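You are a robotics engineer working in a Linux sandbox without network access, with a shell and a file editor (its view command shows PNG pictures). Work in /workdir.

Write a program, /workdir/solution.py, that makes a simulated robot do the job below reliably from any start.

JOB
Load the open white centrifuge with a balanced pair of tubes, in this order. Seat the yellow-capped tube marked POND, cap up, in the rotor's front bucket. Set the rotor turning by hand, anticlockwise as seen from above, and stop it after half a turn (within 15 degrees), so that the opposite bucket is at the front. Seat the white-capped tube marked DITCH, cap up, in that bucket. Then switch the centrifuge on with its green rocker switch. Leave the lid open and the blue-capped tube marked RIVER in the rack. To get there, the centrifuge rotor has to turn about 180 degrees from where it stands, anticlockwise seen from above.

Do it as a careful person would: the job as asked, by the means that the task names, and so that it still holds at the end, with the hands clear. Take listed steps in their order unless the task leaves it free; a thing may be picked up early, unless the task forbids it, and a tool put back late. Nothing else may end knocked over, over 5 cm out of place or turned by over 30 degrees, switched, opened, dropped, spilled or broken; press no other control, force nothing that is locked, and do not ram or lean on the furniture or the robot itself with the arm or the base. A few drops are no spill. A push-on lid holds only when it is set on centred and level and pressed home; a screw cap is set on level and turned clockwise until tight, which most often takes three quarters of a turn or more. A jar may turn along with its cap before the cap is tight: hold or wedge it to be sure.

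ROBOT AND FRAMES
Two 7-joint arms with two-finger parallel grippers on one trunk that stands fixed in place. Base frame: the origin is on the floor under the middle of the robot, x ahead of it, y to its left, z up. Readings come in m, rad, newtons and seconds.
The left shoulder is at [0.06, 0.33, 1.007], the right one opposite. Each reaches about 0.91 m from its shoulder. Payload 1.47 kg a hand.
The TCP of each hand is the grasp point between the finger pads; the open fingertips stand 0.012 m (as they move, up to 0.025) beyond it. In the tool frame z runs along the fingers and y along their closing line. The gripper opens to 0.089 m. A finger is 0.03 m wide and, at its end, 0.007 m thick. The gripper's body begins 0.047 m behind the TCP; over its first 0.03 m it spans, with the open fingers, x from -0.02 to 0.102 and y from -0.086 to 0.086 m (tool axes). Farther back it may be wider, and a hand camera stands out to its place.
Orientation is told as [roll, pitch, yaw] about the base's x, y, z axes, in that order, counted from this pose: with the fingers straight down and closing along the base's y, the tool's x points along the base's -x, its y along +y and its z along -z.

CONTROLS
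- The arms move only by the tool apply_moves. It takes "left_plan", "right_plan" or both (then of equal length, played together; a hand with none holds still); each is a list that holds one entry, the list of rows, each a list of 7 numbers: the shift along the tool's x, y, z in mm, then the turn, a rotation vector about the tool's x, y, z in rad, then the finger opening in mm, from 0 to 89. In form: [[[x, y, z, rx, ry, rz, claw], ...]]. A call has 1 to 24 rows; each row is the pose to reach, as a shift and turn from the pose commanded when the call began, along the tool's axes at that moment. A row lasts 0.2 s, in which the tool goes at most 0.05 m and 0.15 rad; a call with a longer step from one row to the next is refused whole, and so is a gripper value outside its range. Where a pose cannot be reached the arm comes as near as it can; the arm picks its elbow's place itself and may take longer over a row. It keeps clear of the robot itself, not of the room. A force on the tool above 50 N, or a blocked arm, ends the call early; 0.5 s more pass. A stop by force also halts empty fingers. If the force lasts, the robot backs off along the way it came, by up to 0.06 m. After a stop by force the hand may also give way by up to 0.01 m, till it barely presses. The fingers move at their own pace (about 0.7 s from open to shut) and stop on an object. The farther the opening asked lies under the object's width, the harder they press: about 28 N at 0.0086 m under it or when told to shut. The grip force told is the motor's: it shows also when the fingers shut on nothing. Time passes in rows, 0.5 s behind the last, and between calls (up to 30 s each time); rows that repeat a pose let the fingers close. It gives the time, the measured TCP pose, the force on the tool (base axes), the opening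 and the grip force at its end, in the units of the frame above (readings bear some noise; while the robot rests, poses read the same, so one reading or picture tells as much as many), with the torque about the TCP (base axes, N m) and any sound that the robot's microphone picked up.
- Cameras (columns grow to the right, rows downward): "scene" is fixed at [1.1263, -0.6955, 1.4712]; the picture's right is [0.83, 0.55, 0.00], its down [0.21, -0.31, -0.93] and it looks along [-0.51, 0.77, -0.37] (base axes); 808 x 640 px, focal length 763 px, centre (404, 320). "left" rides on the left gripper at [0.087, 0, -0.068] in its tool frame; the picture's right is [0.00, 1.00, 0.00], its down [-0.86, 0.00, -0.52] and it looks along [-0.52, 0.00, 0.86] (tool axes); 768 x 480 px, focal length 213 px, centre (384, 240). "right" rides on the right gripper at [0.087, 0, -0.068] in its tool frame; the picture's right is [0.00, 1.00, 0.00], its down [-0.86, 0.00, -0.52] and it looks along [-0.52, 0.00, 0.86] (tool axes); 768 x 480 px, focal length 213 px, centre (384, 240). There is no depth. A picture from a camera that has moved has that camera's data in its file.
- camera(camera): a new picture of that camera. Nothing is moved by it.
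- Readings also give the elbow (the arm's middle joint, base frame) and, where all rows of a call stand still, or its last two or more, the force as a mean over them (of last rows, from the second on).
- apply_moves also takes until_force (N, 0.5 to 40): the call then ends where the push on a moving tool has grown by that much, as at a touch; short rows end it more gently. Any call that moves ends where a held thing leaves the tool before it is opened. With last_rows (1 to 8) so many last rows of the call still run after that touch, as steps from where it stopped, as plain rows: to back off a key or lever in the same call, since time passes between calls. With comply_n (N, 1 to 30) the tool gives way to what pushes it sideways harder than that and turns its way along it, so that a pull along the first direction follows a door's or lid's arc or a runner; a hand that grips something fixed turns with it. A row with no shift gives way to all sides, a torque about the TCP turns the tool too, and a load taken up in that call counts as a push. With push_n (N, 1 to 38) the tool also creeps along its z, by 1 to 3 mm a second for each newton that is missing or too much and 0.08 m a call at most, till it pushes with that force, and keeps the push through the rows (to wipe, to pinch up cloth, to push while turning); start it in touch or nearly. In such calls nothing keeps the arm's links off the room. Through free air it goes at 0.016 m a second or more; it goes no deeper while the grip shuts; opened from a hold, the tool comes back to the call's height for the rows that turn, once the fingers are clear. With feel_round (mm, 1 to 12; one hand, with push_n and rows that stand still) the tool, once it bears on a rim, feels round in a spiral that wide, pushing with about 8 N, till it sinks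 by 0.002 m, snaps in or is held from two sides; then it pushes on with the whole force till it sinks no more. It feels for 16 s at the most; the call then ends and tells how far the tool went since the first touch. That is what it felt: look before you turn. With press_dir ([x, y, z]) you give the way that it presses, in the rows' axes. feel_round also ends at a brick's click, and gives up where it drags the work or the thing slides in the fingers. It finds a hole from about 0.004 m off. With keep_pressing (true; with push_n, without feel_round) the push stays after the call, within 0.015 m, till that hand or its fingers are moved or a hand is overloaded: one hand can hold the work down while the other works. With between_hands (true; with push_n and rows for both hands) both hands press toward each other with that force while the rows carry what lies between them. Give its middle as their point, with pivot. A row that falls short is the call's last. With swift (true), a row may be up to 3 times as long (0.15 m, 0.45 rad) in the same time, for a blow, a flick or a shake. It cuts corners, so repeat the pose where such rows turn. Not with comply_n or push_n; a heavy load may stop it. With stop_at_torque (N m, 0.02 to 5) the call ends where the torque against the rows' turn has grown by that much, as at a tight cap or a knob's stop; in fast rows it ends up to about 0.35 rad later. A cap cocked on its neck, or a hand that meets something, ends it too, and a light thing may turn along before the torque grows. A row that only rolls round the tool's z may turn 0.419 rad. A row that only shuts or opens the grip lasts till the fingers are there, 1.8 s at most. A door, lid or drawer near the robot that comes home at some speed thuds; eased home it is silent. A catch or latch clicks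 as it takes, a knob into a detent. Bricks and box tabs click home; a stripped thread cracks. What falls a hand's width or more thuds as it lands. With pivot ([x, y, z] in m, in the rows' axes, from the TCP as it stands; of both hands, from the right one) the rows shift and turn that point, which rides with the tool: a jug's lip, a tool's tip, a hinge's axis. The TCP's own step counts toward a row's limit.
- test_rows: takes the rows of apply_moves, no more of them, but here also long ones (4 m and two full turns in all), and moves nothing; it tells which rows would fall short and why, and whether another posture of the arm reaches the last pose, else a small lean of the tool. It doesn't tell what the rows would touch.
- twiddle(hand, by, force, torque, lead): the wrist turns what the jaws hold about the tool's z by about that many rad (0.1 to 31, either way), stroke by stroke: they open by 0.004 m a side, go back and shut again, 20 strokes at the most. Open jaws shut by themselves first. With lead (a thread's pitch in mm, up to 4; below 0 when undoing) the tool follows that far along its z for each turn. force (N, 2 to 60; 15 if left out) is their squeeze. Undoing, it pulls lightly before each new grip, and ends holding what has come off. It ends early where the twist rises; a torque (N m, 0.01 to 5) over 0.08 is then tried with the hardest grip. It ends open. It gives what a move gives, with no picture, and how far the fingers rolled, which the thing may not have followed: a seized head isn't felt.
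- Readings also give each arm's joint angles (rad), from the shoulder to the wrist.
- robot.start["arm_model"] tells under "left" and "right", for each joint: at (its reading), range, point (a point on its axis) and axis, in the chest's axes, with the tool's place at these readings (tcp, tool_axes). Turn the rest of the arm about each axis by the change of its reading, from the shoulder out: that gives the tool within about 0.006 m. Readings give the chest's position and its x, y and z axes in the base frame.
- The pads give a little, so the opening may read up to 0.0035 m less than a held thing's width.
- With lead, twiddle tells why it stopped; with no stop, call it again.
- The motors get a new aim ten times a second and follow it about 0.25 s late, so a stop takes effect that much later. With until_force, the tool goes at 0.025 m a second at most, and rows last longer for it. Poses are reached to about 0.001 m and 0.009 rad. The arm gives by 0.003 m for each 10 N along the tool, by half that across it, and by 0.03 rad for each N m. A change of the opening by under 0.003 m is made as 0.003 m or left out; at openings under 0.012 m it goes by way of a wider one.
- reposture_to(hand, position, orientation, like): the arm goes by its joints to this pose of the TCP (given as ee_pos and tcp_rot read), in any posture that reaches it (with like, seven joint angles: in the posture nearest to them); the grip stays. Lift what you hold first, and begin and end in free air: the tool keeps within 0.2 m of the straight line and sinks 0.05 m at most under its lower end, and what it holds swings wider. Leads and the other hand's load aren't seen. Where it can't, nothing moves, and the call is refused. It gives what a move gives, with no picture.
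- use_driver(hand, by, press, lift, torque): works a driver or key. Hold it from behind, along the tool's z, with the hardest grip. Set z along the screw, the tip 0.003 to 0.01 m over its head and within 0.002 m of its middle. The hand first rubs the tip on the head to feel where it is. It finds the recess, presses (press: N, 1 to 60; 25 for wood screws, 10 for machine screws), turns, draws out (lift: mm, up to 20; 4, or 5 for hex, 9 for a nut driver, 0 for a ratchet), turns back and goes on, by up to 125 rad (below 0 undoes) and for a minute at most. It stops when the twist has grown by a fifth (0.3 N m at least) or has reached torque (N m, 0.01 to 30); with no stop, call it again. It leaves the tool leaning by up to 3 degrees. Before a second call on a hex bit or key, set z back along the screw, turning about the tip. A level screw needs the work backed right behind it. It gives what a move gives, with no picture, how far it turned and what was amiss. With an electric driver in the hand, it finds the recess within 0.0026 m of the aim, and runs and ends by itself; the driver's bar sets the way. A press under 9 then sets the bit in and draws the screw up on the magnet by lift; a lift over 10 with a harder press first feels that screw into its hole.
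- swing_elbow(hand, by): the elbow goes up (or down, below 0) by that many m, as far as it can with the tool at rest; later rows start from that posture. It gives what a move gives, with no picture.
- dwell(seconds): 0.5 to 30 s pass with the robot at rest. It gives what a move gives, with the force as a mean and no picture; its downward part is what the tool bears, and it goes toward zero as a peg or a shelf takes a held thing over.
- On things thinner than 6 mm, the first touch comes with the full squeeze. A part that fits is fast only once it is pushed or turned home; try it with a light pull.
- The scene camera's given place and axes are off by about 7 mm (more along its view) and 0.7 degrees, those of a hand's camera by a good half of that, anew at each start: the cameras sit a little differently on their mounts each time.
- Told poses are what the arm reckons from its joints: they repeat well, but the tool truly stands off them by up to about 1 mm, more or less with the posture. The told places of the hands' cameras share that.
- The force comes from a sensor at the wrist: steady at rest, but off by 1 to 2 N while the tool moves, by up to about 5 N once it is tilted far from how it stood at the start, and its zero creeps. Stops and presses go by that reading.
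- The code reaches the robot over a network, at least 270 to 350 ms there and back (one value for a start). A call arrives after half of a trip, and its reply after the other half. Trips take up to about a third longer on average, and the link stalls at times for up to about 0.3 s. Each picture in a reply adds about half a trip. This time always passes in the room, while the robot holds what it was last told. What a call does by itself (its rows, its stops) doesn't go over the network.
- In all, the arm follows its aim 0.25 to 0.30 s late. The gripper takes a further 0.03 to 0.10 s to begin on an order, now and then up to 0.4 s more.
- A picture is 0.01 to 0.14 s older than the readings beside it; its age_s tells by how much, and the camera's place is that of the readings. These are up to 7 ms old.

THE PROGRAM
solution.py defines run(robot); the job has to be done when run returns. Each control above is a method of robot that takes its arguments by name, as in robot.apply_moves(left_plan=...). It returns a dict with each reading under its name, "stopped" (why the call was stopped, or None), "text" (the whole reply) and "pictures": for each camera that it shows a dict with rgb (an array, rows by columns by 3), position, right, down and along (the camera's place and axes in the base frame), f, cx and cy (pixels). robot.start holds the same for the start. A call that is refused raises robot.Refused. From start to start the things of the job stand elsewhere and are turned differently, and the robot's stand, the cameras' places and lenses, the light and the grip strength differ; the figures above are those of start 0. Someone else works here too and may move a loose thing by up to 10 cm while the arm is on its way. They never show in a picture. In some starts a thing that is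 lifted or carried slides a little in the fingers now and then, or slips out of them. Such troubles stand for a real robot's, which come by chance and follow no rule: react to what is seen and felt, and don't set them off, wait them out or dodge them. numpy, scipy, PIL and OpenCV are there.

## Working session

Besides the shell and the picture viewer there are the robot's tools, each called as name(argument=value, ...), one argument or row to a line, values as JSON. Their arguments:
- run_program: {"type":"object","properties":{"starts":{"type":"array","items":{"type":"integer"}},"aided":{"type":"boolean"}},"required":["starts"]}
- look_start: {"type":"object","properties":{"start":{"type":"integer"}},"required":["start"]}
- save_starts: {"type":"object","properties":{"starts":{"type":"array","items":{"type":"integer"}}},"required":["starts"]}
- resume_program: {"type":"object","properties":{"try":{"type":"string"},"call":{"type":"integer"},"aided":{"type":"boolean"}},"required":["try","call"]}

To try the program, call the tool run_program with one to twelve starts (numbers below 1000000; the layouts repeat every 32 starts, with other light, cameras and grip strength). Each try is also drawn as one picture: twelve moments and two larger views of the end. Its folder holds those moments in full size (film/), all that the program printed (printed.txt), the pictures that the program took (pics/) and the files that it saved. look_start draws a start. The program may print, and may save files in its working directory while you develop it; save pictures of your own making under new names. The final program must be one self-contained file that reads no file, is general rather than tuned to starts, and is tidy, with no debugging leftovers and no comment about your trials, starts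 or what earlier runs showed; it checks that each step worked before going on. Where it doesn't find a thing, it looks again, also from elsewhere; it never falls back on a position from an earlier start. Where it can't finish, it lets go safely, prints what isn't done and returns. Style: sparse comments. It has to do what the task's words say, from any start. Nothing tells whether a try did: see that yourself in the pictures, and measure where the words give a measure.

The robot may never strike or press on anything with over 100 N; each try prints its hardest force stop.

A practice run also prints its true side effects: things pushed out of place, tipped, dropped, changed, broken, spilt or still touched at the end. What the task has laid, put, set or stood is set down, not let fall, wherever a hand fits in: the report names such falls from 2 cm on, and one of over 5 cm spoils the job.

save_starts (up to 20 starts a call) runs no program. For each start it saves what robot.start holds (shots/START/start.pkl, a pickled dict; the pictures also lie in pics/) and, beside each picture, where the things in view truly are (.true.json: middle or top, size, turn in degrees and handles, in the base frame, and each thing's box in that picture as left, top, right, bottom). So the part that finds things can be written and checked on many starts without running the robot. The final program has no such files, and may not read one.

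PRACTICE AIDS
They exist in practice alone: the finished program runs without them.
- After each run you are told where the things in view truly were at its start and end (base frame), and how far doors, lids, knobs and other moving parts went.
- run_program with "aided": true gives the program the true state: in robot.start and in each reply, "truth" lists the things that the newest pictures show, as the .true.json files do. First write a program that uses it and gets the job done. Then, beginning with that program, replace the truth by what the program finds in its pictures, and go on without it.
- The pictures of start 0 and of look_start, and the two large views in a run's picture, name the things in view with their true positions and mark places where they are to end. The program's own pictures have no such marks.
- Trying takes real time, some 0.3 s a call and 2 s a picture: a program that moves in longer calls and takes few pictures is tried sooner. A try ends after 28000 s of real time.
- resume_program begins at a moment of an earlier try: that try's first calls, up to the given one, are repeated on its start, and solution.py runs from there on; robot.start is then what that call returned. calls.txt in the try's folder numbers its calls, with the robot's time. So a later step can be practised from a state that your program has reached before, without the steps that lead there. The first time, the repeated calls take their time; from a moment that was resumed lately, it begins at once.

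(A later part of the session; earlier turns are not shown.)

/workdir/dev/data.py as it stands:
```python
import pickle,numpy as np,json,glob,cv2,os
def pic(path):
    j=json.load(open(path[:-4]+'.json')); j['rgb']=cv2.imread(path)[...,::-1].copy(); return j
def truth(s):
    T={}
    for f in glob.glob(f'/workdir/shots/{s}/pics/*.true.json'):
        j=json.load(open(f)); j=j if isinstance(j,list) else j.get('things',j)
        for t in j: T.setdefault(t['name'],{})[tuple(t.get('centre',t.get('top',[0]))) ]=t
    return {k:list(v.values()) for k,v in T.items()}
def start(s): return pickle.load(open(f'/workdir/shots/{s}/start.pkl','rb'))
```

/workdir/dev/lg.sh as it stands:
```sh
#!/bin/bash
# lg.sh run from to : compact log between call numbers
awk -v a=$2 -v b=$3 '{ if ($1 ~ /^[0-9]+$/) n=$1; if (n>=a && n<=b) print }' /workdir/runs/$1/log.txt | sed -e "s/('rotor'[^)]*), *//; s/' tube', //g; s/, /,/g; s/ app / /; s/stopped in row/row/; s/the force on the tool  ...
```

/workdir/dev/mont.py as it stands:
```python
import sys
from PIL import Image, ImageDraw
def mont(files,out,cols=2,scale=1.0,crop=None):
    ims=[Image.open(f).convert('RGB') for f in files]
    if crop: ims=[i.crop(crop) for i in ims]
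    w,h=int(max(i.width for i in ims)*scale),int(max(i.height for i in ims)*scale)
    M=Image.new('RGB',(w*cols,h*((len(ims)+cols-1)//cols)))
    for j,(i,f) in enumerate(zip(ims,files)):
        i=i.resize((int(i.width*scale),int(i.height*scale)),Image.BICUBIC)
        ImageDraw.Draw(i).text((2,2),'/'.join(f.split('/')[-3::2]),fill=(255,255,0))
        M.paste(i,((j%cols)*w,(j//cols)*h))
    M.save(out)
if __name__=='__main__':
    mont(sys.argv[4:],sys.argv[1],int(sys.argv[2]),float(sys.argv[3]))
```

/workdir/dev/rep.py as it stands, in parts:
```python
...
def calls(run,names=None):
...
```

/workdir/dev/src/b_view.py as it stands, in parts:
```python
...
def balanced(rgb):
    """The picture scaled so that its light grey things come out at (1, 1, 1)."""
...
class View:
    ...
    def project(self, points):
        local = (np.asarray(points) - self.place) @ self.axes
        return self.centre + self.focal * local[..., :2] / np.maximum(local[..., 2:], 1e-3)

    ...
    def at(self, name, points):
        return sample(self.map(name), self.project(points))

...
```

View /tmp/m1.png

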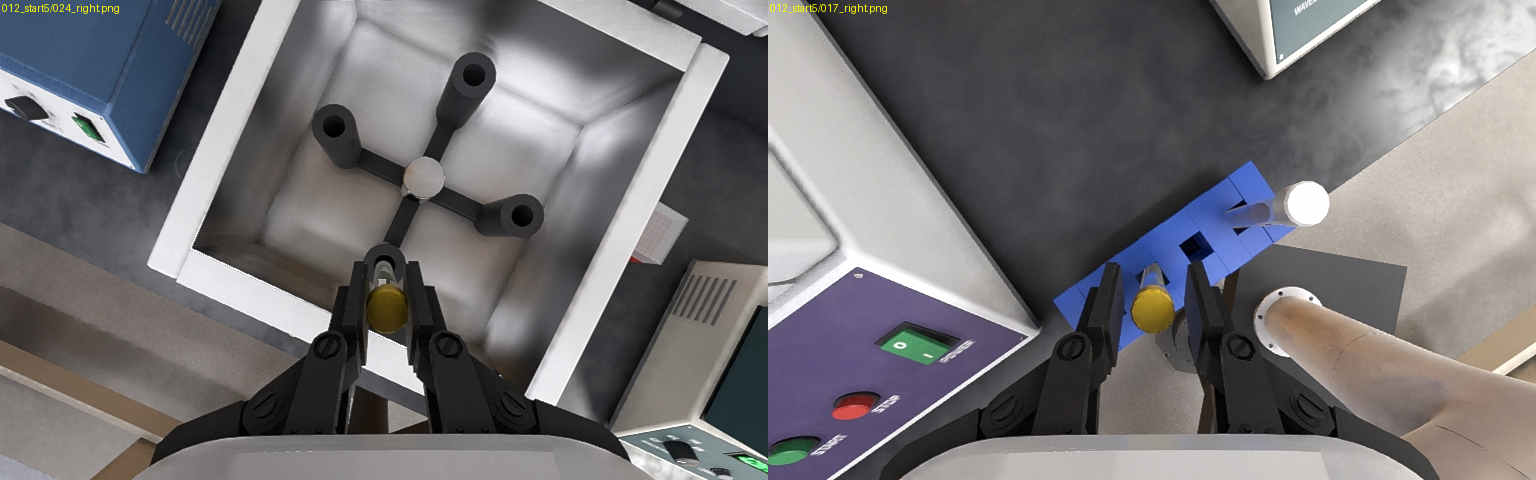

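```bash
cd /workdir/dev; grep -n "passed its limit" ../runs/012_start8/calls.txt | cut -c1-400; ./lg.sh 012_start15 7 34 200 | grep -v "find_\|mount"; python - <<'E'
from rep import *
for run in ('012_start5','012_start7'):
  for name,v,a,k,t in calls('../runs/'+run,['find_cap']):
    if v.n in(14,18,19):
        q=v.project(a[1]); print(run,v.n,q,balanced(v.picture['rgb'])[int(q[1]),int(q[0])],[round(float(v.at(m,a[1][None])[0]),2) for m in('light','yellow','plain yellow')])
E
python rep.py 012_start8 70 73; python mont.py /tmp/m2.png 2 1.0 ../runs/012_start8/film/*0[89]*; ls ../runs/012_start8/film
```

```text
 7 t14.4 l [0.6759,-0.118,1.1994] R(h-30 t55) F [0.4,-0.3,0.4] w 0.0888 q [0.6,0.4,-0.0,1.3,-0.2,0.5,0.2] 
 8 pic left [([0.775,-0.159,0.973],0),([0.775,-0.243,0.973],0),([0.775,-0.117,0.973],0)]
> plan_grasp ([0.7756,-0.1593,1.031],([0.7759,-0.2435,1.031],[0.775,-0.1172,1.031]))
< plan_grasp (right,R(h-0 t67),True)
 9 t19.5 l [0.3302,0.2876,1.298] R(h0 t50) F [0.1,0.0,0.3] w 0.0888 q [0.6,-1.1,-0.0,2.2,-0.5,1.3,0.5] 
 10 t22.9 r [0.7656,-0.1578,1.2004] R(h0 t67) F [0.1,0.4,1.6] w 0.034 q [-0.0,0.3,0.3,1.6,-1.1,0.3,1.1] 
> take (right,yellow,[0.7756,-0.1593,1.031],R(h-0 t67),0.0470,[0.0,0.0,0.082])
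 11 t24.6 r [0.7671,-0.1597,1.0685] R(h-0 t67) F [0.4,0.4,0.3] w 0.034 q [0.2,0.4,0.0,1.6,-1.8,0.2,1.8] 
 12 pic right [([0.775,-0.159,0.973],0),([0.775,-0.243,0.973],0),([0.775,-0.117,0.973],0)]
 13 t26.2 r [0.7654,-0.1583,1.0698] R(h-0 t67) F [0.3,0.4,0.3] w 0.034 q [0.2,0.4,0.0,1.7,-1.8,0.2,1.8] 
 14 t30.3 r [0.7668,-0.1577,0.988] R(h-0 t67) F [0.5,0.2,0.5] w 0.034 q [0.2,0.5,0.1,1.7,-2.2,0.3,2.2] 
 15 pic right [([0.775,-0.159,0.973],0),([0.775,-0.243,0.973],0),([0.775,-0.117,0.973],0)]
 16 t31.9 r [0.7649,-0.1583,0.9879] R(h-0 t67) F [0.3,-0.1,0.1] w 0.034 q [0.2,0.5,0.1,1.7,-2.2,0.3,2.2] 
 17 t33.5 r [0.765,-0.1582,0.9882] R(h-0 t67) F [0.4,-0.1,0.4] w 0.0156 q [0.2,0.5,0.1,1.7,-2.2,0.3,2.2] 
< take True
 18 t35.3 r [0.7653,-0.1587,1.0578] R(h-0 t67) F [0.2,0.1,0.2] w 0.0156 q [0.2,0.4,0.1,1.7,-1.8,0.2,1.9] 
> hand_over (right,yellow)
 19 t39.0 r [0.6008,-0.131,1.1771] R(h59 t67) F [-0.2,0.4,0.0] w 0.0156 q [-1.3,1.0,1.9,2.1,-0.5,0.4,-0.5] 
 20 t42.6 l [0.5966,-0.0134,1.2185] R(h-84 t67) F [0.2,-0.5,0.1] w 0.034 q [2.4,-1.0,-1.4,1.6,-0.2,0.8,-0.8] 
> take (left,yellow,[0.6071,-0.1226,1.2198],R(h-85 t67),0.0040,[-0.0032,0.0348,-0.0])
 21 t44.6 l [0.6024,-0.0768,1.2202] R(h-84 t67) F [0.1,-0.7,-0.1] w 0.034 q [2.6,-1.0,-1.5,1.5,-0.2,0.7,-0.8] 
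 22 pic left [([0.607,-0.123,1.161],0),([0.775,-0.243,0.973],0),([0.775,-0.117,0.973],0)]
 23 t47.0 l [0.6028,-0.0789,1.2201] R(h-85 t67) F [0.3,-0.4,0.0] w 0.034 q [2.6,-1.0,-1.5,1.5,-0.2,0.7,-0.8] 
 24 t48.0 l [0.6045,-0.0771,1.219] R(h-85 t67) F [0.3,-0.4,0.3] w 0.034 q [2.6,-1.0,-1.5,1.5,-0.2,0.7,-0.8] 
 25 t50.2 l [0.6071,-0.112,1.2196] R(h-85 t67) F [0.1,-0.6,0.2] w 0.034 q [2.7,-0.9,-1.6,1.4,-0.3,0.7,-0.8] 
 26 pic left [([0.607,-0.123,1.161],0),([0.775,-0.243,0.973],0),([0.775,-0.117,0.973],0)]
 27 t51.8 l [0.6073,-0.1142,1.2204] R(h-85 t67) F [0.0,-0.5,0.5] w 0.034 q [2.7,-1.0,-1.6,1.4,-0.3,0.7,-0.8] 
 28 t53.2 l [0.6069,-0.1145,1.2202] R(h-85 t67) F [-1.3,-0.6,0.1] w 0.02 q [2.7,-0.9,-1.6,1.4,-0.3,0.7,-0.8] 
< take True
 29 t54.9 r [0.6021,-0.1306,1.1767] R(h59 t67) F [-0.4,0.5,0.0] w 0.0405 q [-1.3,1.0,1.9,2.1,-0.5,0.4,-0.5] 
 30 t56.8 r [0.5555,-0.2081,1.1765] R(h59 t67) F [0.0,0.2,-0.1] w 0.0405 q [-1.6,1.2,2.0,2.2,-0.5,0.6,-0.5] 
> lower_in (left,yellow)
 31 t61.0 l [0.7729,0.1718,1.2164] R(h-12 t67) F [0.4,-0.4,-0.1] w 0.02 q [2.7,-0.3,-2.4,1.6,-0.8,0.2,0.6] 
 32 pic left [([0.781,0.17,1.157],0),([0.775,-0.243,0.973],0),([0.775,-0.117,0.973],0)]
 33 t62.6 l [0.7807,0.1717,1.2169] R(h-12 t67) F [0.2,-0.3,0.0] w 0.02 q [2.7,-0.4,-2.4,1.5,-0.8,0.2,0.6] 
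 34 pic left [([0.789,0.17,1.157],0),([0.775,-0.243,0.973],0),([0.775,-0.117,0.973],0)]
012_start5 14 [384.13182195 310.78745156] [0.72380954 0.60194176 0.1773399 ] [-0.69, 0.27, 0.48]
012_start5 19 [386.97652871 309.80476927] [0.36448598 0.29107982 0.07906977] [-1.4, 0.2, 0.25]
012_start7 14 [373.96249365 317.97686989] [0.6242424  0.5        0.12195122] [-0.88, 0.22, 0.44]
012_start7 18 [373.61544975 316.8676435 ] [0.3744076  0.2985782  0.09047619] [-1.4, 0.19, 0.24]
00_0s.png
01_14s.png
02_32s.png
03_43s.png
04_55s.png
05_76s.png
06_88s.png
07_107s.png
08_120s.png
09_137s.png
10_165s.png
11_182s.png
```

View /tmp/m1.png

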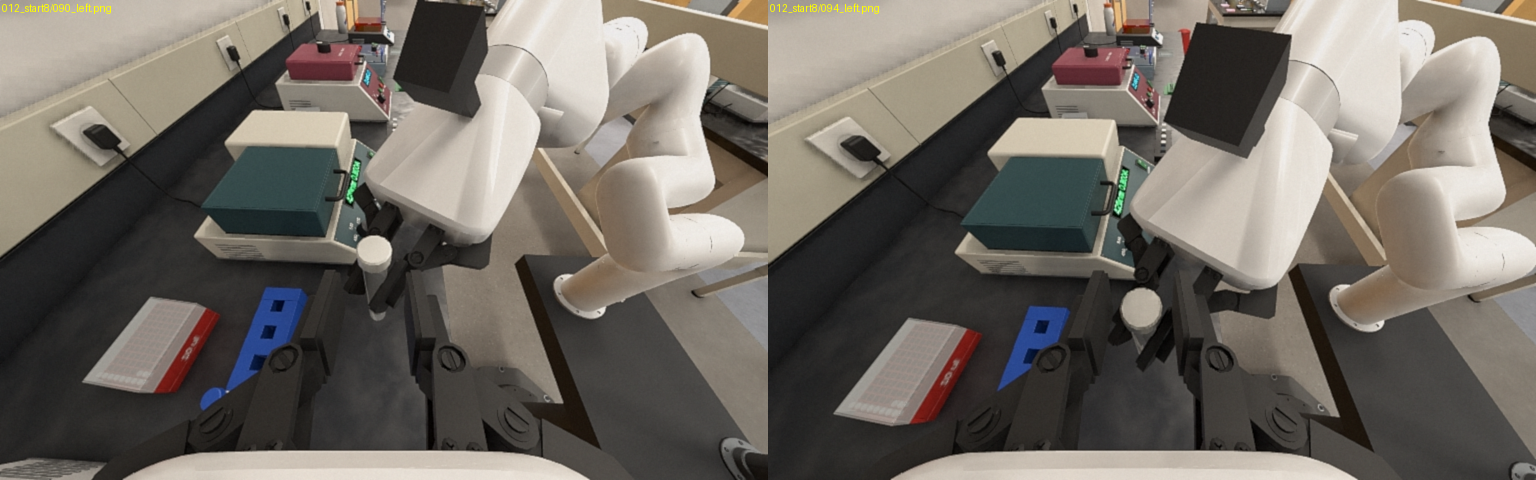

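```bash
cd /workdir/dev && wc -l src/*.py && cat build.sh && cat hook.py
```

```text
   92 src/a_base.py
  151 src/b_view.py
  191 src/c_find.py
  151 src/d_hand.py
  350 src/e_job.py
  935 total
#!/bin/bash
# joins the parts; with "dev" appends the logging hooks
cd /workdir/dev/src
python - "$@" <<'P'
import glob,sys
parts=[open(f).read().rstrip('\n') for f in sorted(glob.glob('[a-y]_*.py'))]
txt='\n\n\n'.join(parts)+'\n'
open('../sol.py','w').write(txt)
if len(sys.argv)>1:
    if sys.argv[1]!='final': txt+='\n\n'+open(sys.argv[1]).read()
    open('/workdir/solution.py','w').write(txt)
P
# ---- development logging ----
import pickle, traceback, time, sys
np.set_printoptions(precision=4, suppress=True, linewidth=200)
_f = open('log.txt', 'w')
def _log(*a): print(*a, file=_f, flush=True)
def _fmt(x):
    if isinstance(x, Frame): return 'Frame(%s %.1f)' % (np.round(x.origin, 4), x.heading / DEG)
    if isinstance(x, Hand): return x.name
    if isinstance(x, View): return 'view'
    if isinstance(x, (tuple, list)): return '(' + ', '.join(map(_fmt, x)) + ')'
    if isinstance(x, dict): return '{' + ', '.join('%s: %s' % (k, _fmt(v)) for k, v in x.items()) + '}'
    if isinstance(x, np.ndarray): return 'R(h%.0f t%.0f)' % (bearing(np.cross(UP, x[:, 1])) / DEG, np.arccos(np.clip(-x[2, 2], -1, 1)) / DEG) if x.shape == (3, 3) else str(np.round(x, 4).tolist())
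    if isinstance(x, float): return '%.4f' % x
    return str(x)
_rec = []
def _wrapf(name):
    fn = globals()[name]
    def w(*a, **k):
        t = time.process_time(); r = fn(*a, **k)
        _log('    ', name, _fmt([x for x in a if isinstance(x, str)]), '->', _fmt(r), '%.2fs' % (time.process_time() - t))
        if isinstance(a[0], View):
            _rec.append((name, _P.n, a[0].place, a[0].axes, [(x.origin, x.heading) if isinstance(x, Frame) else x for x in a[1:]], k))
        return r
    globals()[name] = w
for _n in [n for n in list(globals()) if n.startswith('find_')] + ['mount_error', 'display_lit']: _wrapf(_n)
def _wrapm(name):
    fn = getattr(Job, name)
    def w(self, *a, **k):
        _log('>', name, _fmt(a)); r = fn(self, *a, **k)
        if r is not None and not isinstance(r, View): _log('<', name, _fmt(r))
        return r
    setattr(Job, name, w)
for _n in ('prepare', 'seat', 'plan_grasp', 'take', 'hand_over', 'lower_in', 'stroke', 'bucket_of', 'switch_on', 'check', 'withdraw', 'recover', 'pick_up', 'let_go'):
    if hasattr(Job, _n): _wrapm(_n)
class _Proxy:
    def __init__(s, robot): s._r = robot; s.start = robot.start; s.Refused = robot.Refused; s.n = 0; s.truth = {}
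    def __getattr__(s, name):
        fn = getattr(s._r, name)
        def w(**k):
            s.n += 1; r = fn(**k)
            if name == 'camera':
                T = r.get('truth', []); s.truth[s.n] = T
                _log('  %d pic' % s.n, k['camera'], [(t['name'][-5:], t.get('centre'), t.get('tilt', t.get('now'))) for t in T if t['name'] in ('centrifuge tube', 'centrifuge rotor')])
            elif name == 'test_rows': _log('  %d test' % s.n, [(a, b) for a, b in r.items() if 'short' in a or 'posture' in a])
            else:
                for h in HANDS:
                    if h + '_plan' in k or k.get('hand') == h:
                        R = Rotation.from_euler('xyz', r[h + '_tcp_rot']).as_matrix() @ np.diag([-1., 1, -1])
                        _log('  %d t%.1f' % (s.n, r['t']), name[:3], h[0], r[h + '_ee_pos'], _fmt(R), 'F', r[h + '_wrist_force'], 'w', r[h + '_grip_width'], 'q', np.round(r[h + '_joint angles'], 1).tolist(),
                             ('STOP ' + r['stopped'][:90]) if r['stopped'] else '', [('SHORT', b) for a, b in r.items() if 'reach' in a] or '', r.get('heard', ''))
            return r
        return w
_run = run
def run(robot):
    global _P
    _P = _Proxy(robot)
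    try: _run(_P)
    except Exception: _log(traceback.format_exc()); print('CRASH', traceback.format_exc()[-300:])
    pickle.dump((_rec, _P.truth), open('rec.pkl', 'wb'))
```

```bash
cd /workdir/dev && cat src/a_base.py src/b_view.py
```

```text
"""Load the centrifuge with two opposite tubes and switch it on."""
import itertools

import cv2
import numpy as np
from scipy import ndimage
from scipy.optimize import least_squares
from scipy.spatial.transform import Rotation

UP = np.array([0.0, 0.0, 1.0])
DEG = np.pi / 180
HANDS = ("left", "right")

# Hand camera in tool axes: its place, and the picture's right, down and along.
MOUNT = np.array([0.0865, 0.0, -0.0678])
MOUNT_AXES = np.array([[0, 1, 0], [-0.8556, 0, -0.5176], [-0.5176, 0, 0.8556]]).T

# Centrifuge axes: origin on the bench under the rotor's axis, x toward the lid.
ROTOR_RADIUS = 0.110
BUCKET_TOP = 0.175
BUCKET_FLOOR = 0.110
HOLE_RADIUS = 0.0115
RIM_TOP = 0.200
CASE_HALF = 0.210
START_BUTTON = np.array([-0.274, -0.030, 0.061])
STOP_BUTTON = np.array([-0.274, -0.090, 0.061])
ROCKER = np.array([-0.266, -0.165, 0.067])
ROCKER_ON = np.array([-0.275, -0.165, 0.061])
DISPLAY = np.array([-0.226, 0.0, 0.083])
PANEL_INWARD = np.array([0.62, 0.0, -0.78])

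RACK_HALF = np.array([0.095, 0.032])
RACK_TOP = 0.050
RACK_FLOOR = 0.004
RACK_SLOTS = (-0.063, -0.021, 0.021, 0.063)
TUBE_LENGTH = 0.118
TUBE_RADIUS = 0.008
CAP_RADIUS = 0.010

FLAT, STEEP = 67 * DEG, 30 * DEG  # leans at which the hand's camera sees the foot of a held tube
GRASP_POINT = 0.010  # along the fingers, from the TCP
TRAVEL_HEIGHT = 0.29
REACH = 0.635  # from shoulder to wrist


class Unfinished(Exception):
    """The job cannot go on."""


class Dropped(Exception):
    """The tube has left the fingers."""


def unit(v):
    return v / np.linalg.norm(v, axis=-1, keepdims=True)


def wrap(angle, period=2 * np.pi):
    return (angle + period / 2) % period - period / 2


def level(heading):
    return np.stack([np.cos(heading), np.sin(heading), np.zeros_like(heading, float)], -1)


def bearing(v):
    return np.arctan2(v[1], v[0])


def turned(rotation_vector):
    return Rotation.from_rotvec(rotation_vector).as_matrix()


def tool_axes(heading, tilt):
    """Fingers leaning by tilt from straight down toward heading, camera on top."""
    z = np.sin(tilt) * level(heading) - np.cos(tilt) * UP
    x = np.cos(tilt) * level(heading) + np.sin(tilt) * UP
    return np.column_stack([x, np.cross(z, x), z])


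class Frame:
    """A place and a heading."""

    def __init__(self, origin, heading):
        self.origin, self.heading = np.array(origin, float), heading
        self.axes = turned(heading * UP)

    def to_base(self, local):
        return self.origin + np.asarray(local) @ self.axes.T

    def to_local(self, point):
        return (np.asarray(point) - self.origin) @ self.axes
def sample(image, pixels):
    return ndimage.map_coordinates(image, [pixels[..., 1], pixels[..., 0]], order=1, mode="nearest")


def balanced(rgb):
    """The picture scaled so that its light grey things come out at (1, 1, 1)."""
    rgb = rgb.astype(np.float32) + 4
    pixels = rgb[::4, ::4].reshape(-1, 3)
    grey = pixels[pixels.min(1) > 0.7 * pixels.max(1)]
    if len(grey) < 200:
        grey = pixels
    light = grey[grey.sum(1) >= np.percentile(grey.sum(1), 80)]
    return rgb / np.median(light, axis=0)


class View:
    """A picture with its camera; error is the mount's shift and turn in camera axes."""

    def __init__(self, picture, error=np.zeros(6), in_tool=False):
        self.picture = picture
        told = np.column_stack([picture["right"], picture["down"], picture["along"]])
        place, told = (MOUNT, MOUNT_AXES) if in_tool else (np.array(picture["position"]), told)
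        self.place = place + told @ error[:3]
        self.axes = told @ turned(error[3:])
        self.focal = picture["f"]
        self.centre = np.array([picture["cx"], picture["cy"]]) - 0.5
        self.size = np.array(picture["rgb"].shape[1::-1])
        self._maps = {}

    def project(self, points):
        local = (np.asarray(points) - self.place) @ self.axes
        return self.centre + self.focal * local[..., :2] / np.maximum(local[..., 2:], 1e-3)

    def ray(self, pixels):
        flat = (np.asarray(pixels, float) - self.centre) / self.focal
        return unit(np.concatenate([flat, np.ones_like(flat[..., :1])], -1) @ self.axes.T)

    def on_plane(self, pixels, point, normal=UP):
        rays = self.ray(pixels)
        return self.place + rays * (((point - self.place) @ normal) / (rays @ normal))[..., None]

    def inside(self, pixels, margin=3):
        return np.all((pixels > margin) & (pixels < self.size - 1 - margin), axis=-1)

    def map(self, name):
        """Log brightness, or how much each pixel has of a colour (above 0: it has it)."""
        if not self._maps:
            plain = cv2.GaussianBlur(balanced(self.picture["rgb"]), (0, 0), 0.6).transpose(2, 0, 1)
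            r, g, b = np.log(plain)
            light = np.log(plain.mean(0))
            top = np.maximum(np.maximum(r, g), b)
            lit = top + 2.0
            self._maps = {
                "light": light,
                "plain white": plain.min(0),
                "plain yellow": plain[:2].mean(0) - plain[2],
                "purple": np.minimum.reduce([r - g + 0.01, b - r - 0.07, b - g - 0.12, lit]),
                "red": np.minimum.reduce([r - g - 0.35, r - b - 0.20, lit]),
                "green": np.minimum.reduce([g - r - 0.20, g - b - 0.10, lit]),
                "blue": np.minimum.reduce([b - g - 0.55, g - r - 0.15, lit]),
                "yellow": np.minimum.reduce([g - b - 0.55, 0.45 - (r - g), r - g + 0.1, top + 1.2]),
                "white": np.minimum(0.3 - top + np.minimum(np.minimum(r, g), b), light + 0.8),
            }
        return self._maps[name]

    def at(self, name, points):
        return sample(self.map(name), self.project(points))

    def share(self, name, points):
        return np.mean((self.at(name, points) > 0) & self.inside(self.project(points)), axis=-1)


def blobs(mask, least):
    """Pixel lists of the connected patches, largest first."""
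    count, labels, stats, _ = cv2.connectedComponentsWithStats(mask.astype(np.uint8))
    found = sorted((i for i in range(1, count) if stats[i, 4] >= least), key=lambda i: -stats[i, 4])
    return [np.argwhere(labels == i)[:, ::-1] for i in found[:12]]


def fit_outline(image, outline, start, spread, reaches=(4, 2.5, 2)):
    """Lay outline(x) = (pixels, normals) on edges that rise along the normals.

    Returns x and, for each outline point, the rise found there (0 if it lies off the outline).
    """
    start, spread = np.array(start, float), np.array(spread, float)
    x = start
    for reach in reaches:
        pixels, normals = outline(x)
        steps = np.arange(-reach, reach + 0.01, 0.25)
        line = pixels[:, None] + steps[:, None] * normals[:, None]
        rise = sample(image, line + normals[:, None]) - sample(image, line - normals[:, None])
        peak = np.maximum(rise.max(1), 1e-6)
        near = np.abs(steps - steps[rise.argmax(1), None]) < 1.3
        weight = np.maximum(rise - 0.5 * peak[:, None], 0) * near + 1e-12
        edges = pixels + normals * (weight @ steps / weight.sum(1))[:, None]
        trust = np.clip(peak / np.percentile(peak, 60), 0, 1)

        def misses(x):
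            return np.sum((outline(x)[0] - edges) * normals, axis=1)

        x = least_squares(lambda x: np.r_[trust * misses(x), 0.6 * (x - start) / spread], x,
                          x_scale=spread, loss="soft_l1", f_scale=0.5, max_nfev=12).x
    return x, peak * (np.abs(misses(x)) < 1.0)


def finger_edges(width):
    """Points on the open fingers' outline in tool axes, and points just outside of it."""
    inner, share = width / 2, np.linspace(0, 1, 10)[:, None]
    edges = [((-PAD_X, inner, -0.020), (-PAD_X, inner, 0.008), (-1, 0, 0)),
             ((-0.011, inner, PAD_Z), (0.011, inner, PAD_Z), (0, 0, 1)),
             ((BACK_X, inner + BACK_Y, -0.006), (BACK_X, inner + BACK_Y, 0.009), (0, 1, 0)),
             ((BACK_X, inner + 0.003, TIP_Z), (BACK_X, inner + 0.006, TIP_Z), (0, 0, 1))]
    points, tangents, outward = [], [], []
    for (a, b, out), side in itertools.product(edges, ([1, 1, 1], [1, -1, 1])):
        a, b = np.multiply(a, side), np.multiply(b, side)
        points.append(a + share * (b - a))
        tangents.append(np.tile(unit(b - a), (len(share), 1)))
        outward.append(np.tile(np.multiply(out, side), (len(share), 1)))
    return np.vstack(points), np.vstack(tangents), np.vstack(outward)


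def drawn(view, points, tangents, outward):
    """Pixels of edge points with their picture normals, which point outward."""
    pixels = view.project(points)
    normals = unit(view.project(points + 1e-4 * tangents) - pixels)[..., ::-1] * [1, -1]
    side = np.sum(normals * (view.project(points + 1e-4 * outward) - pixels), axis=-1, keepdims=True)
    return pixels, normals * np.where(side < 0, -1, 1)


def mount_error(pictures, width):
    """How the hand camera sits on its mount, from the outline of the wide open fingers."""
    brightest = np.max([p["rgb"].mean(2) for p in pictures], axis=0)
    image = np.log(cv2.GaussianBlur(brightest, (0, 0), 0.6) + 25)
    edges = finger_edges(width)

    def outline(error):
        return drawn(View(pictures[0], error, in_tool=True), *edges)

    across = np.arange(-24, 25)
    shifts = np.stack(np.meshgrid(across, across), -1).reshape(-1, 1, 2)
    best = (-np.inf, None)
    for depth in np.arange(-0.012, 0.0121, 0.001):
        pixels, normals = outline(np.array([0, 0, depth, 0, 0, 0]))
        pixels, normals = pixels[::2] + shifts, normals[::2]
        inner = sample(image, pixels - 1.5 * normals)
        score = np.minimum(sample(image, pixels + 1.5 * normals) - inner, 0.5).mean(1) - 0.3 * inner.mean(1)
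        if score.max() > best[0]:
            best = (score.max(), np.r_[-shifts[score.argmax(), 0] * (0.105 - depth) / pictures[0]["f"], depth])
    error, rise = fit_outline(image, outline, np.r_[best[1], 0, 0, 0], [0.01] * 3 + [0.002] * 3)
    return error if np.mean(rise > 0.1) > 0.6 else None
PAD_X, PAD_Z, BACK_X, BACK_Y, TIP_Z = 0.014, 0.011, 0.015, 0.0075, 0.012
```

```bash
cd /workdir/dev && cat src/c_find.py
```

```text
def find_case(view):
    """The centrifuge, from the red button between green button and rocker on the purple panel."""
    purple = cv2.morphologyEx((view.map("purple") > 0).astype(np.uint8), cv2.MORPH_OPEN, np.ones((3, 3)))
    near = cv2.dilate(purple, np.ones((31, 31))) > 0
    reds, greens = ([b.mean(0) for b in blobs((view.map(c) > 0) & near, 6)] for c in ("red", "green"))
    marks = np.array([START_BUTTON, STOP_BUTTON, ROCKER])
    panel = np.array([(x, y, 0.055 + 0.8 * (x + 0.262)) for x in (-0.275, -0.262, -0.25)
                      for y in (-0.135, -0.12, -0.06, 0.0, 0.02, 0.115)])
    best = (0.0, None)
    for red, (button, rocker) in itertools.product(reds, itertools.permutations(greens, 2)):
        seen = np.array([button, red, rocker])
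        if np.linalg.norm(0.55 * button + 0.45 * rocker - red) > 0.15 * np.linalg.norm(rocker - button):
            continue
        if view.ray(seen)[:, 2].max() > -0.2:
            continue
        ends = view.on_plane(seen[[0, 2]], view.place - UP) - view.place
        ends = view.place + ends * np.linalg.norm(marks[0] - marks[2]) / np.linalg.norm(ends[0] - ends[1])
        heading = bearing(ends[0] - ends[1]) - np.pi / 2
        origin = ends[0] - turned(heading * UP) @ marks[0]
        fit = least_squares(lambda x: (view.project(Frame(x[:3], x[3]).to_base(marks)) - seen).ravel(),
                            np.r_[origin, heading])
        case, span = Frame(fit.x[:3], wrap(fit.x[3])), np.linalg.norm(rocker - button)
        share, miss = view.share("purple", case.to_base(panel)), np.abs(fit.fun).max()
        score = share * span / (1 + miss)
        if share > 0.45 and miss < 0.5 + 0.02 * span and score > best[0]:
            best = (score, case)
    return best


def circle(centre, radius, angles, axis=UP, toward=(1.0, 0.0, 0.0)):
    """Points, tangents and outward directions of a circle; angle 0 lies toward the given direction."""
    second = unit(np.cross(axis, toward))
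    outward = np.cos(angles)[:, None] * np.cross(second, axis) + np.sin(angles)[:, None] * second
    return centre + radius * outward, np.cross(axis, outward), outward


def bucket_places(angle):
    """The four bucket mouths in the centrifuge's axes; angle 0 is the front, growing anticlockwise."""
    return BUCKET_TOP * UP - ROTOR_RADIUS * level(angle + np.arange(4) * np.pi / 2)


def find_rotor(view, case, slack):
    """The centrifuge set right by the black bucket holes, and the angle of the foremost bucket."""
    half, window = 190, int(slack * 1000)
    grid = np.dstack([*np.mgrid[-half:half + 1, -half:half + 1] / 1000, np.full((2 * half + 1,) * 2, BUCKET_TOP)])
    light = view.at("light", case.to_base(grid))
    ring = np.rint(16 * level(np.arange(8) * np.pi / 4)[:, :2]).astype(int)
    smooth = cv2.blur(light, (5, 5))
    holes = np.maximum(np.min([np.roll(smooth, r, (0, 1)) for r in ring], axis=0) - cv2.blur(light, (13, 13)), 0)
    best = (-np.inf,)
    for scale in 1 + 3 * np.arange(-slack, slack + 1e-6, 0.004 if slack > 0.01 else slack):
        for angle in np.arange(-45, 45) * DEG:
            spots = np.rint(1000 * scale * bucket_places(angle)[:, :2]).astype(int) + half
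            each = np.array([holes[i - window:i + window + 1, j - window:j + window + 1] for i, j in spots])
            total = each.sum(0)
            i, j = np.unravel_index(total.argmax(), total.shape)
            if total[i, j] > best[0]:
                best = (total[i, j], scale, angle, (i - window) / 1000, (j - window) / 1000, each[:, i, j])
    _, scale, angle, x, y, each = best
    empty = each > max(0.2, 0.45 * each.max())
    if empty.sum() < (3 if slack > 0.01 else 2):
        return None
    origin = view.place + (case.to_base([x, y, BUCKET_TOP]) - view.place) / scale - BUCKET_TOP * UP
    around = np.arange(24) * np.pi / 12

    def outline(x):
        mouths = Frame(x[:3], case.heading).to_base(bucket_places(x[3]))[empty]
        return drawn(view, *map(np.vstack, zip(*(circle(m, HOLE_RADIUS, around) for m in mouths))))

    fit, rise = fit_outline(view.map("light"), outline, np.r_[origin, angle], [0.01, 0.01, 0.01, 0.1])
    if np.mean(rise > 0.1) < 0.6:
        return None
    return Frame(fit[:3], case.heading), wrap(fit[3], np.pi / 2)


def find_rack(view, bench):
    """The blue rack as a frame whose x runs along its row of holes, with a score."""
    corners = np.array(list(itertools.product(*zip(-RACK_HALF, RACK_HALF), (0.0, RACK_TOP))))
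    deck = np.array([(x, y, RACK_TOP) for x in np.linspace(-0.086, 0.086, 17) for y in (-0.023, 0.023)])
    image = -np.clip(view.map("blue"), -0.4, 0.15)
    share = np.linspace(0.1, 0.9, 9)[:, None, None]
    best = (0.0, None)
    for blob in blobs(cv2.morphologyEx((view.map("blue") > 0).astype(np.uint8), cv2.MORPH_CLOSE, np.ones((7, 7))), 200):
        if view.ray(blob)[:, 2].max() > -0.2:
            continue
        flat = view.on_plane(blob, (bench + 0.7 * RACK_TOP) * UP)[:, :2].astype(np.float32)
        middle, sides, turn = cv2.minAreaRect(flat)
        if not (0.15 < max(sides) < 0.3 and 0.04 < min(sides) < 0.16):
            continue
        x = np.r_[middle, (turn + 90 * (sides[1] > sides[0])) * DEG]
        for reaches in ((16, 8), (4, 2)):
            seen = view.project(Frame([*x[:2], bench], x[2]).to_base(corners)).astype(np.float32)
            hull = cv2.convexHull(seen, returnPoints=False).ravel()

            def outline(x):
                ends = view.project(Frame([*x[:2], bench], x[2]).to_base(corners[hull]))
                edges = np.roll(ends, -1, axis=0) - ends
                normals = unit(edges)[:, ::-1] * [1, -1]
                normals *= np.sign(np.sum(normals * (ends - ends.mean(0)), axis=1, keepdims=True))
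                return (ends + share * edges).reshape(-1, 2), np.tile(normals, (len(share), 1))

            x, rise = fit_outline(image, outline, x, [0.03, 0.03, 0.3], reaches)
        rack = Frame([*x[:2], bench], x[2])
        pixels, normals = outline(x)
        bounded = np.mean((sample(view.map("blue"), pixels + 3 * normals) < 0)
                          & (sample(view.map("blue"), pixels - 3 * normals) > 0))
        score = bounded * view.share("blue", rack.to_base(deck))
        if score > max(best[0], 0.35):
            best = (score, rack)
    return best


def find_cap(view, colour, guess, slack, axis=UP, free=0.0003):
    """The middle of a cap's top within slack of guess; its height may be off by about free."""
    steps = np.arange(-slack, slack + 1e-6, 0.001)
    away = view.place - guess
    angles = np.linspace(55, 305, 30) * DEG
    rim, tangents, outward = circle(np.zeros(3), CAP_RADIUS, angles, axis, away)
    image = -view.map("plain " + colour)
    spots = guess + np.array([(x, y, 0) for x in steps for y in steps])[:, None]
    inner, outer = (sample(image, view.project(spots + k * rim)) for k in (0.8, 1.2))
    face = np.vstack([0.3 * rim[::5], 0.7 * rim[::3]])
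    score = np.clip(outer - inner, -0.1, 0.3).mean(1) * view.share(colour, spots + face)
    top, rise = fit_outline(image, lambda x: drawn(view, x + rim, tangents, outward),
                            spots[score.argmax(), 0], [0.005, 0.005, free], (3, 2))
    if np.mean(rise > 0.05) < 0.55 or view.share(colour, top + face) < 0.7:
        return None
    return top


def find_foot(view, top, slack=0.018):
    """The middle of a hanging tube's foot, which shows light against the dark bucket."""
    image = -np.clip(view.map("light"), -2.2, -0.9)
    arc = np.linspace(-80, 80, 14) * DEG
    depths = np.linspace(0.0, 0.05, 7)[:, None]

    def outline(x):
        axis = unit(TUBE_LENGTH * UP - [*x, 0])
        foot = top - TUBE_LENGTH * axis
        sight = view.place - foot
        sight = sight - axis * (sight @ axis)
        graze = np.arccos(min(TUBE_RADIUS / np.linalg.norm(sight), 0.9))
        parts = [circle(foot, TUBE_RADIUS, arc * graze / (np.pi / 2), axis, sight)]
        for point, _, out in zip(*circle(foot, TUBE_RADIUS, np.array([-graze, graze]), axis, sight)):
            parts.append((point + depths * axis, np.tile(axis, (len(depths), 1)), np.tile(out, (len(depths), 1))))
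        return drawn(view, *map(np.vstack, zip(*parts)))

    def contrast(x):
        pixels, normals = outline(x)
        rise = sample(image, pixels + 1.5 * normals) - sample(image, pixels - 1.5 * normals)
        return np.clip(rise, -0.2, 0.6).mean()

    steps = np.arange(-slack, slack + 1e-6, 0.0015)
    x, rise = fit_outline(image, outline, max(itertools.product(steps, steps), key=contrast), [0.01, 0.01], (2.5, 2))
    if np.mean(rise > 0.12) < 0.6:
        return None
    return top - TUBE_LENGTH * unit(TUBE_LENGTH * UP - [*x, 0])


def find_tubes(view, rack):
    """The caps standing in the rack, as {colour: top}."""
    disc = circle(np.zeros(3), 0.005, np.arange(8) * np.pi / 4)[0]
    slots = rack.to_base([(x, 0, RACK_FLOOR + TUBE_LENGTH) for x in RACK_SLOTS])
    tubes = {}
    for colour in ("yellow", "white"):
        for slot in sorted(slots, key=lambda s: -view.share(colour, s + disc)):
            top = find_cap(view, colour, slot, 0.008)
            if top is not None:
                tubes[colour] = top
                break
    blue = max(slots, key=lambda s: min(view.share("blue", s + disc), 0.9) + view.at("light", s + disc).mean())
    if all(np.linalg.norm(blue - top) > 0.02 for top in tubes.values()):
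        tubes["blue"] = blue
    return tubes


def find_rocker(view, case):
    """Where to press the green rocker."""
    middle, inward = case.to_base(ROCKER), case.axes @ PANEL_INWARD
    for blob in blobs(view.map("green") > 0, 40):
        local = case.to_local(view.on_plane(blob, middle, inward))
        low, high = np.percentile(local, [2, 98], axis=0)
        if np.linalg.norm((low + high) / 2 - ROCKER) < 0.015 and 0.01 < high[1] - low[1] < 0.025:
            return case.to_base((low + high) / 2 + ROCKER_ON - ROCKER)
    return None


def display_lit(view, case):
    points = [DISPLAY + (x, y, 0.8 * x) for x in np.linspace(-0.006, 0.006, 9) for y in np.linspace(-0.05, 0.05, 50)]
    points = case.to_base(points)
    return np.mean((view.at("green", points) > 0) & (view.at("light", points) > -1.0)) > 0.04
```

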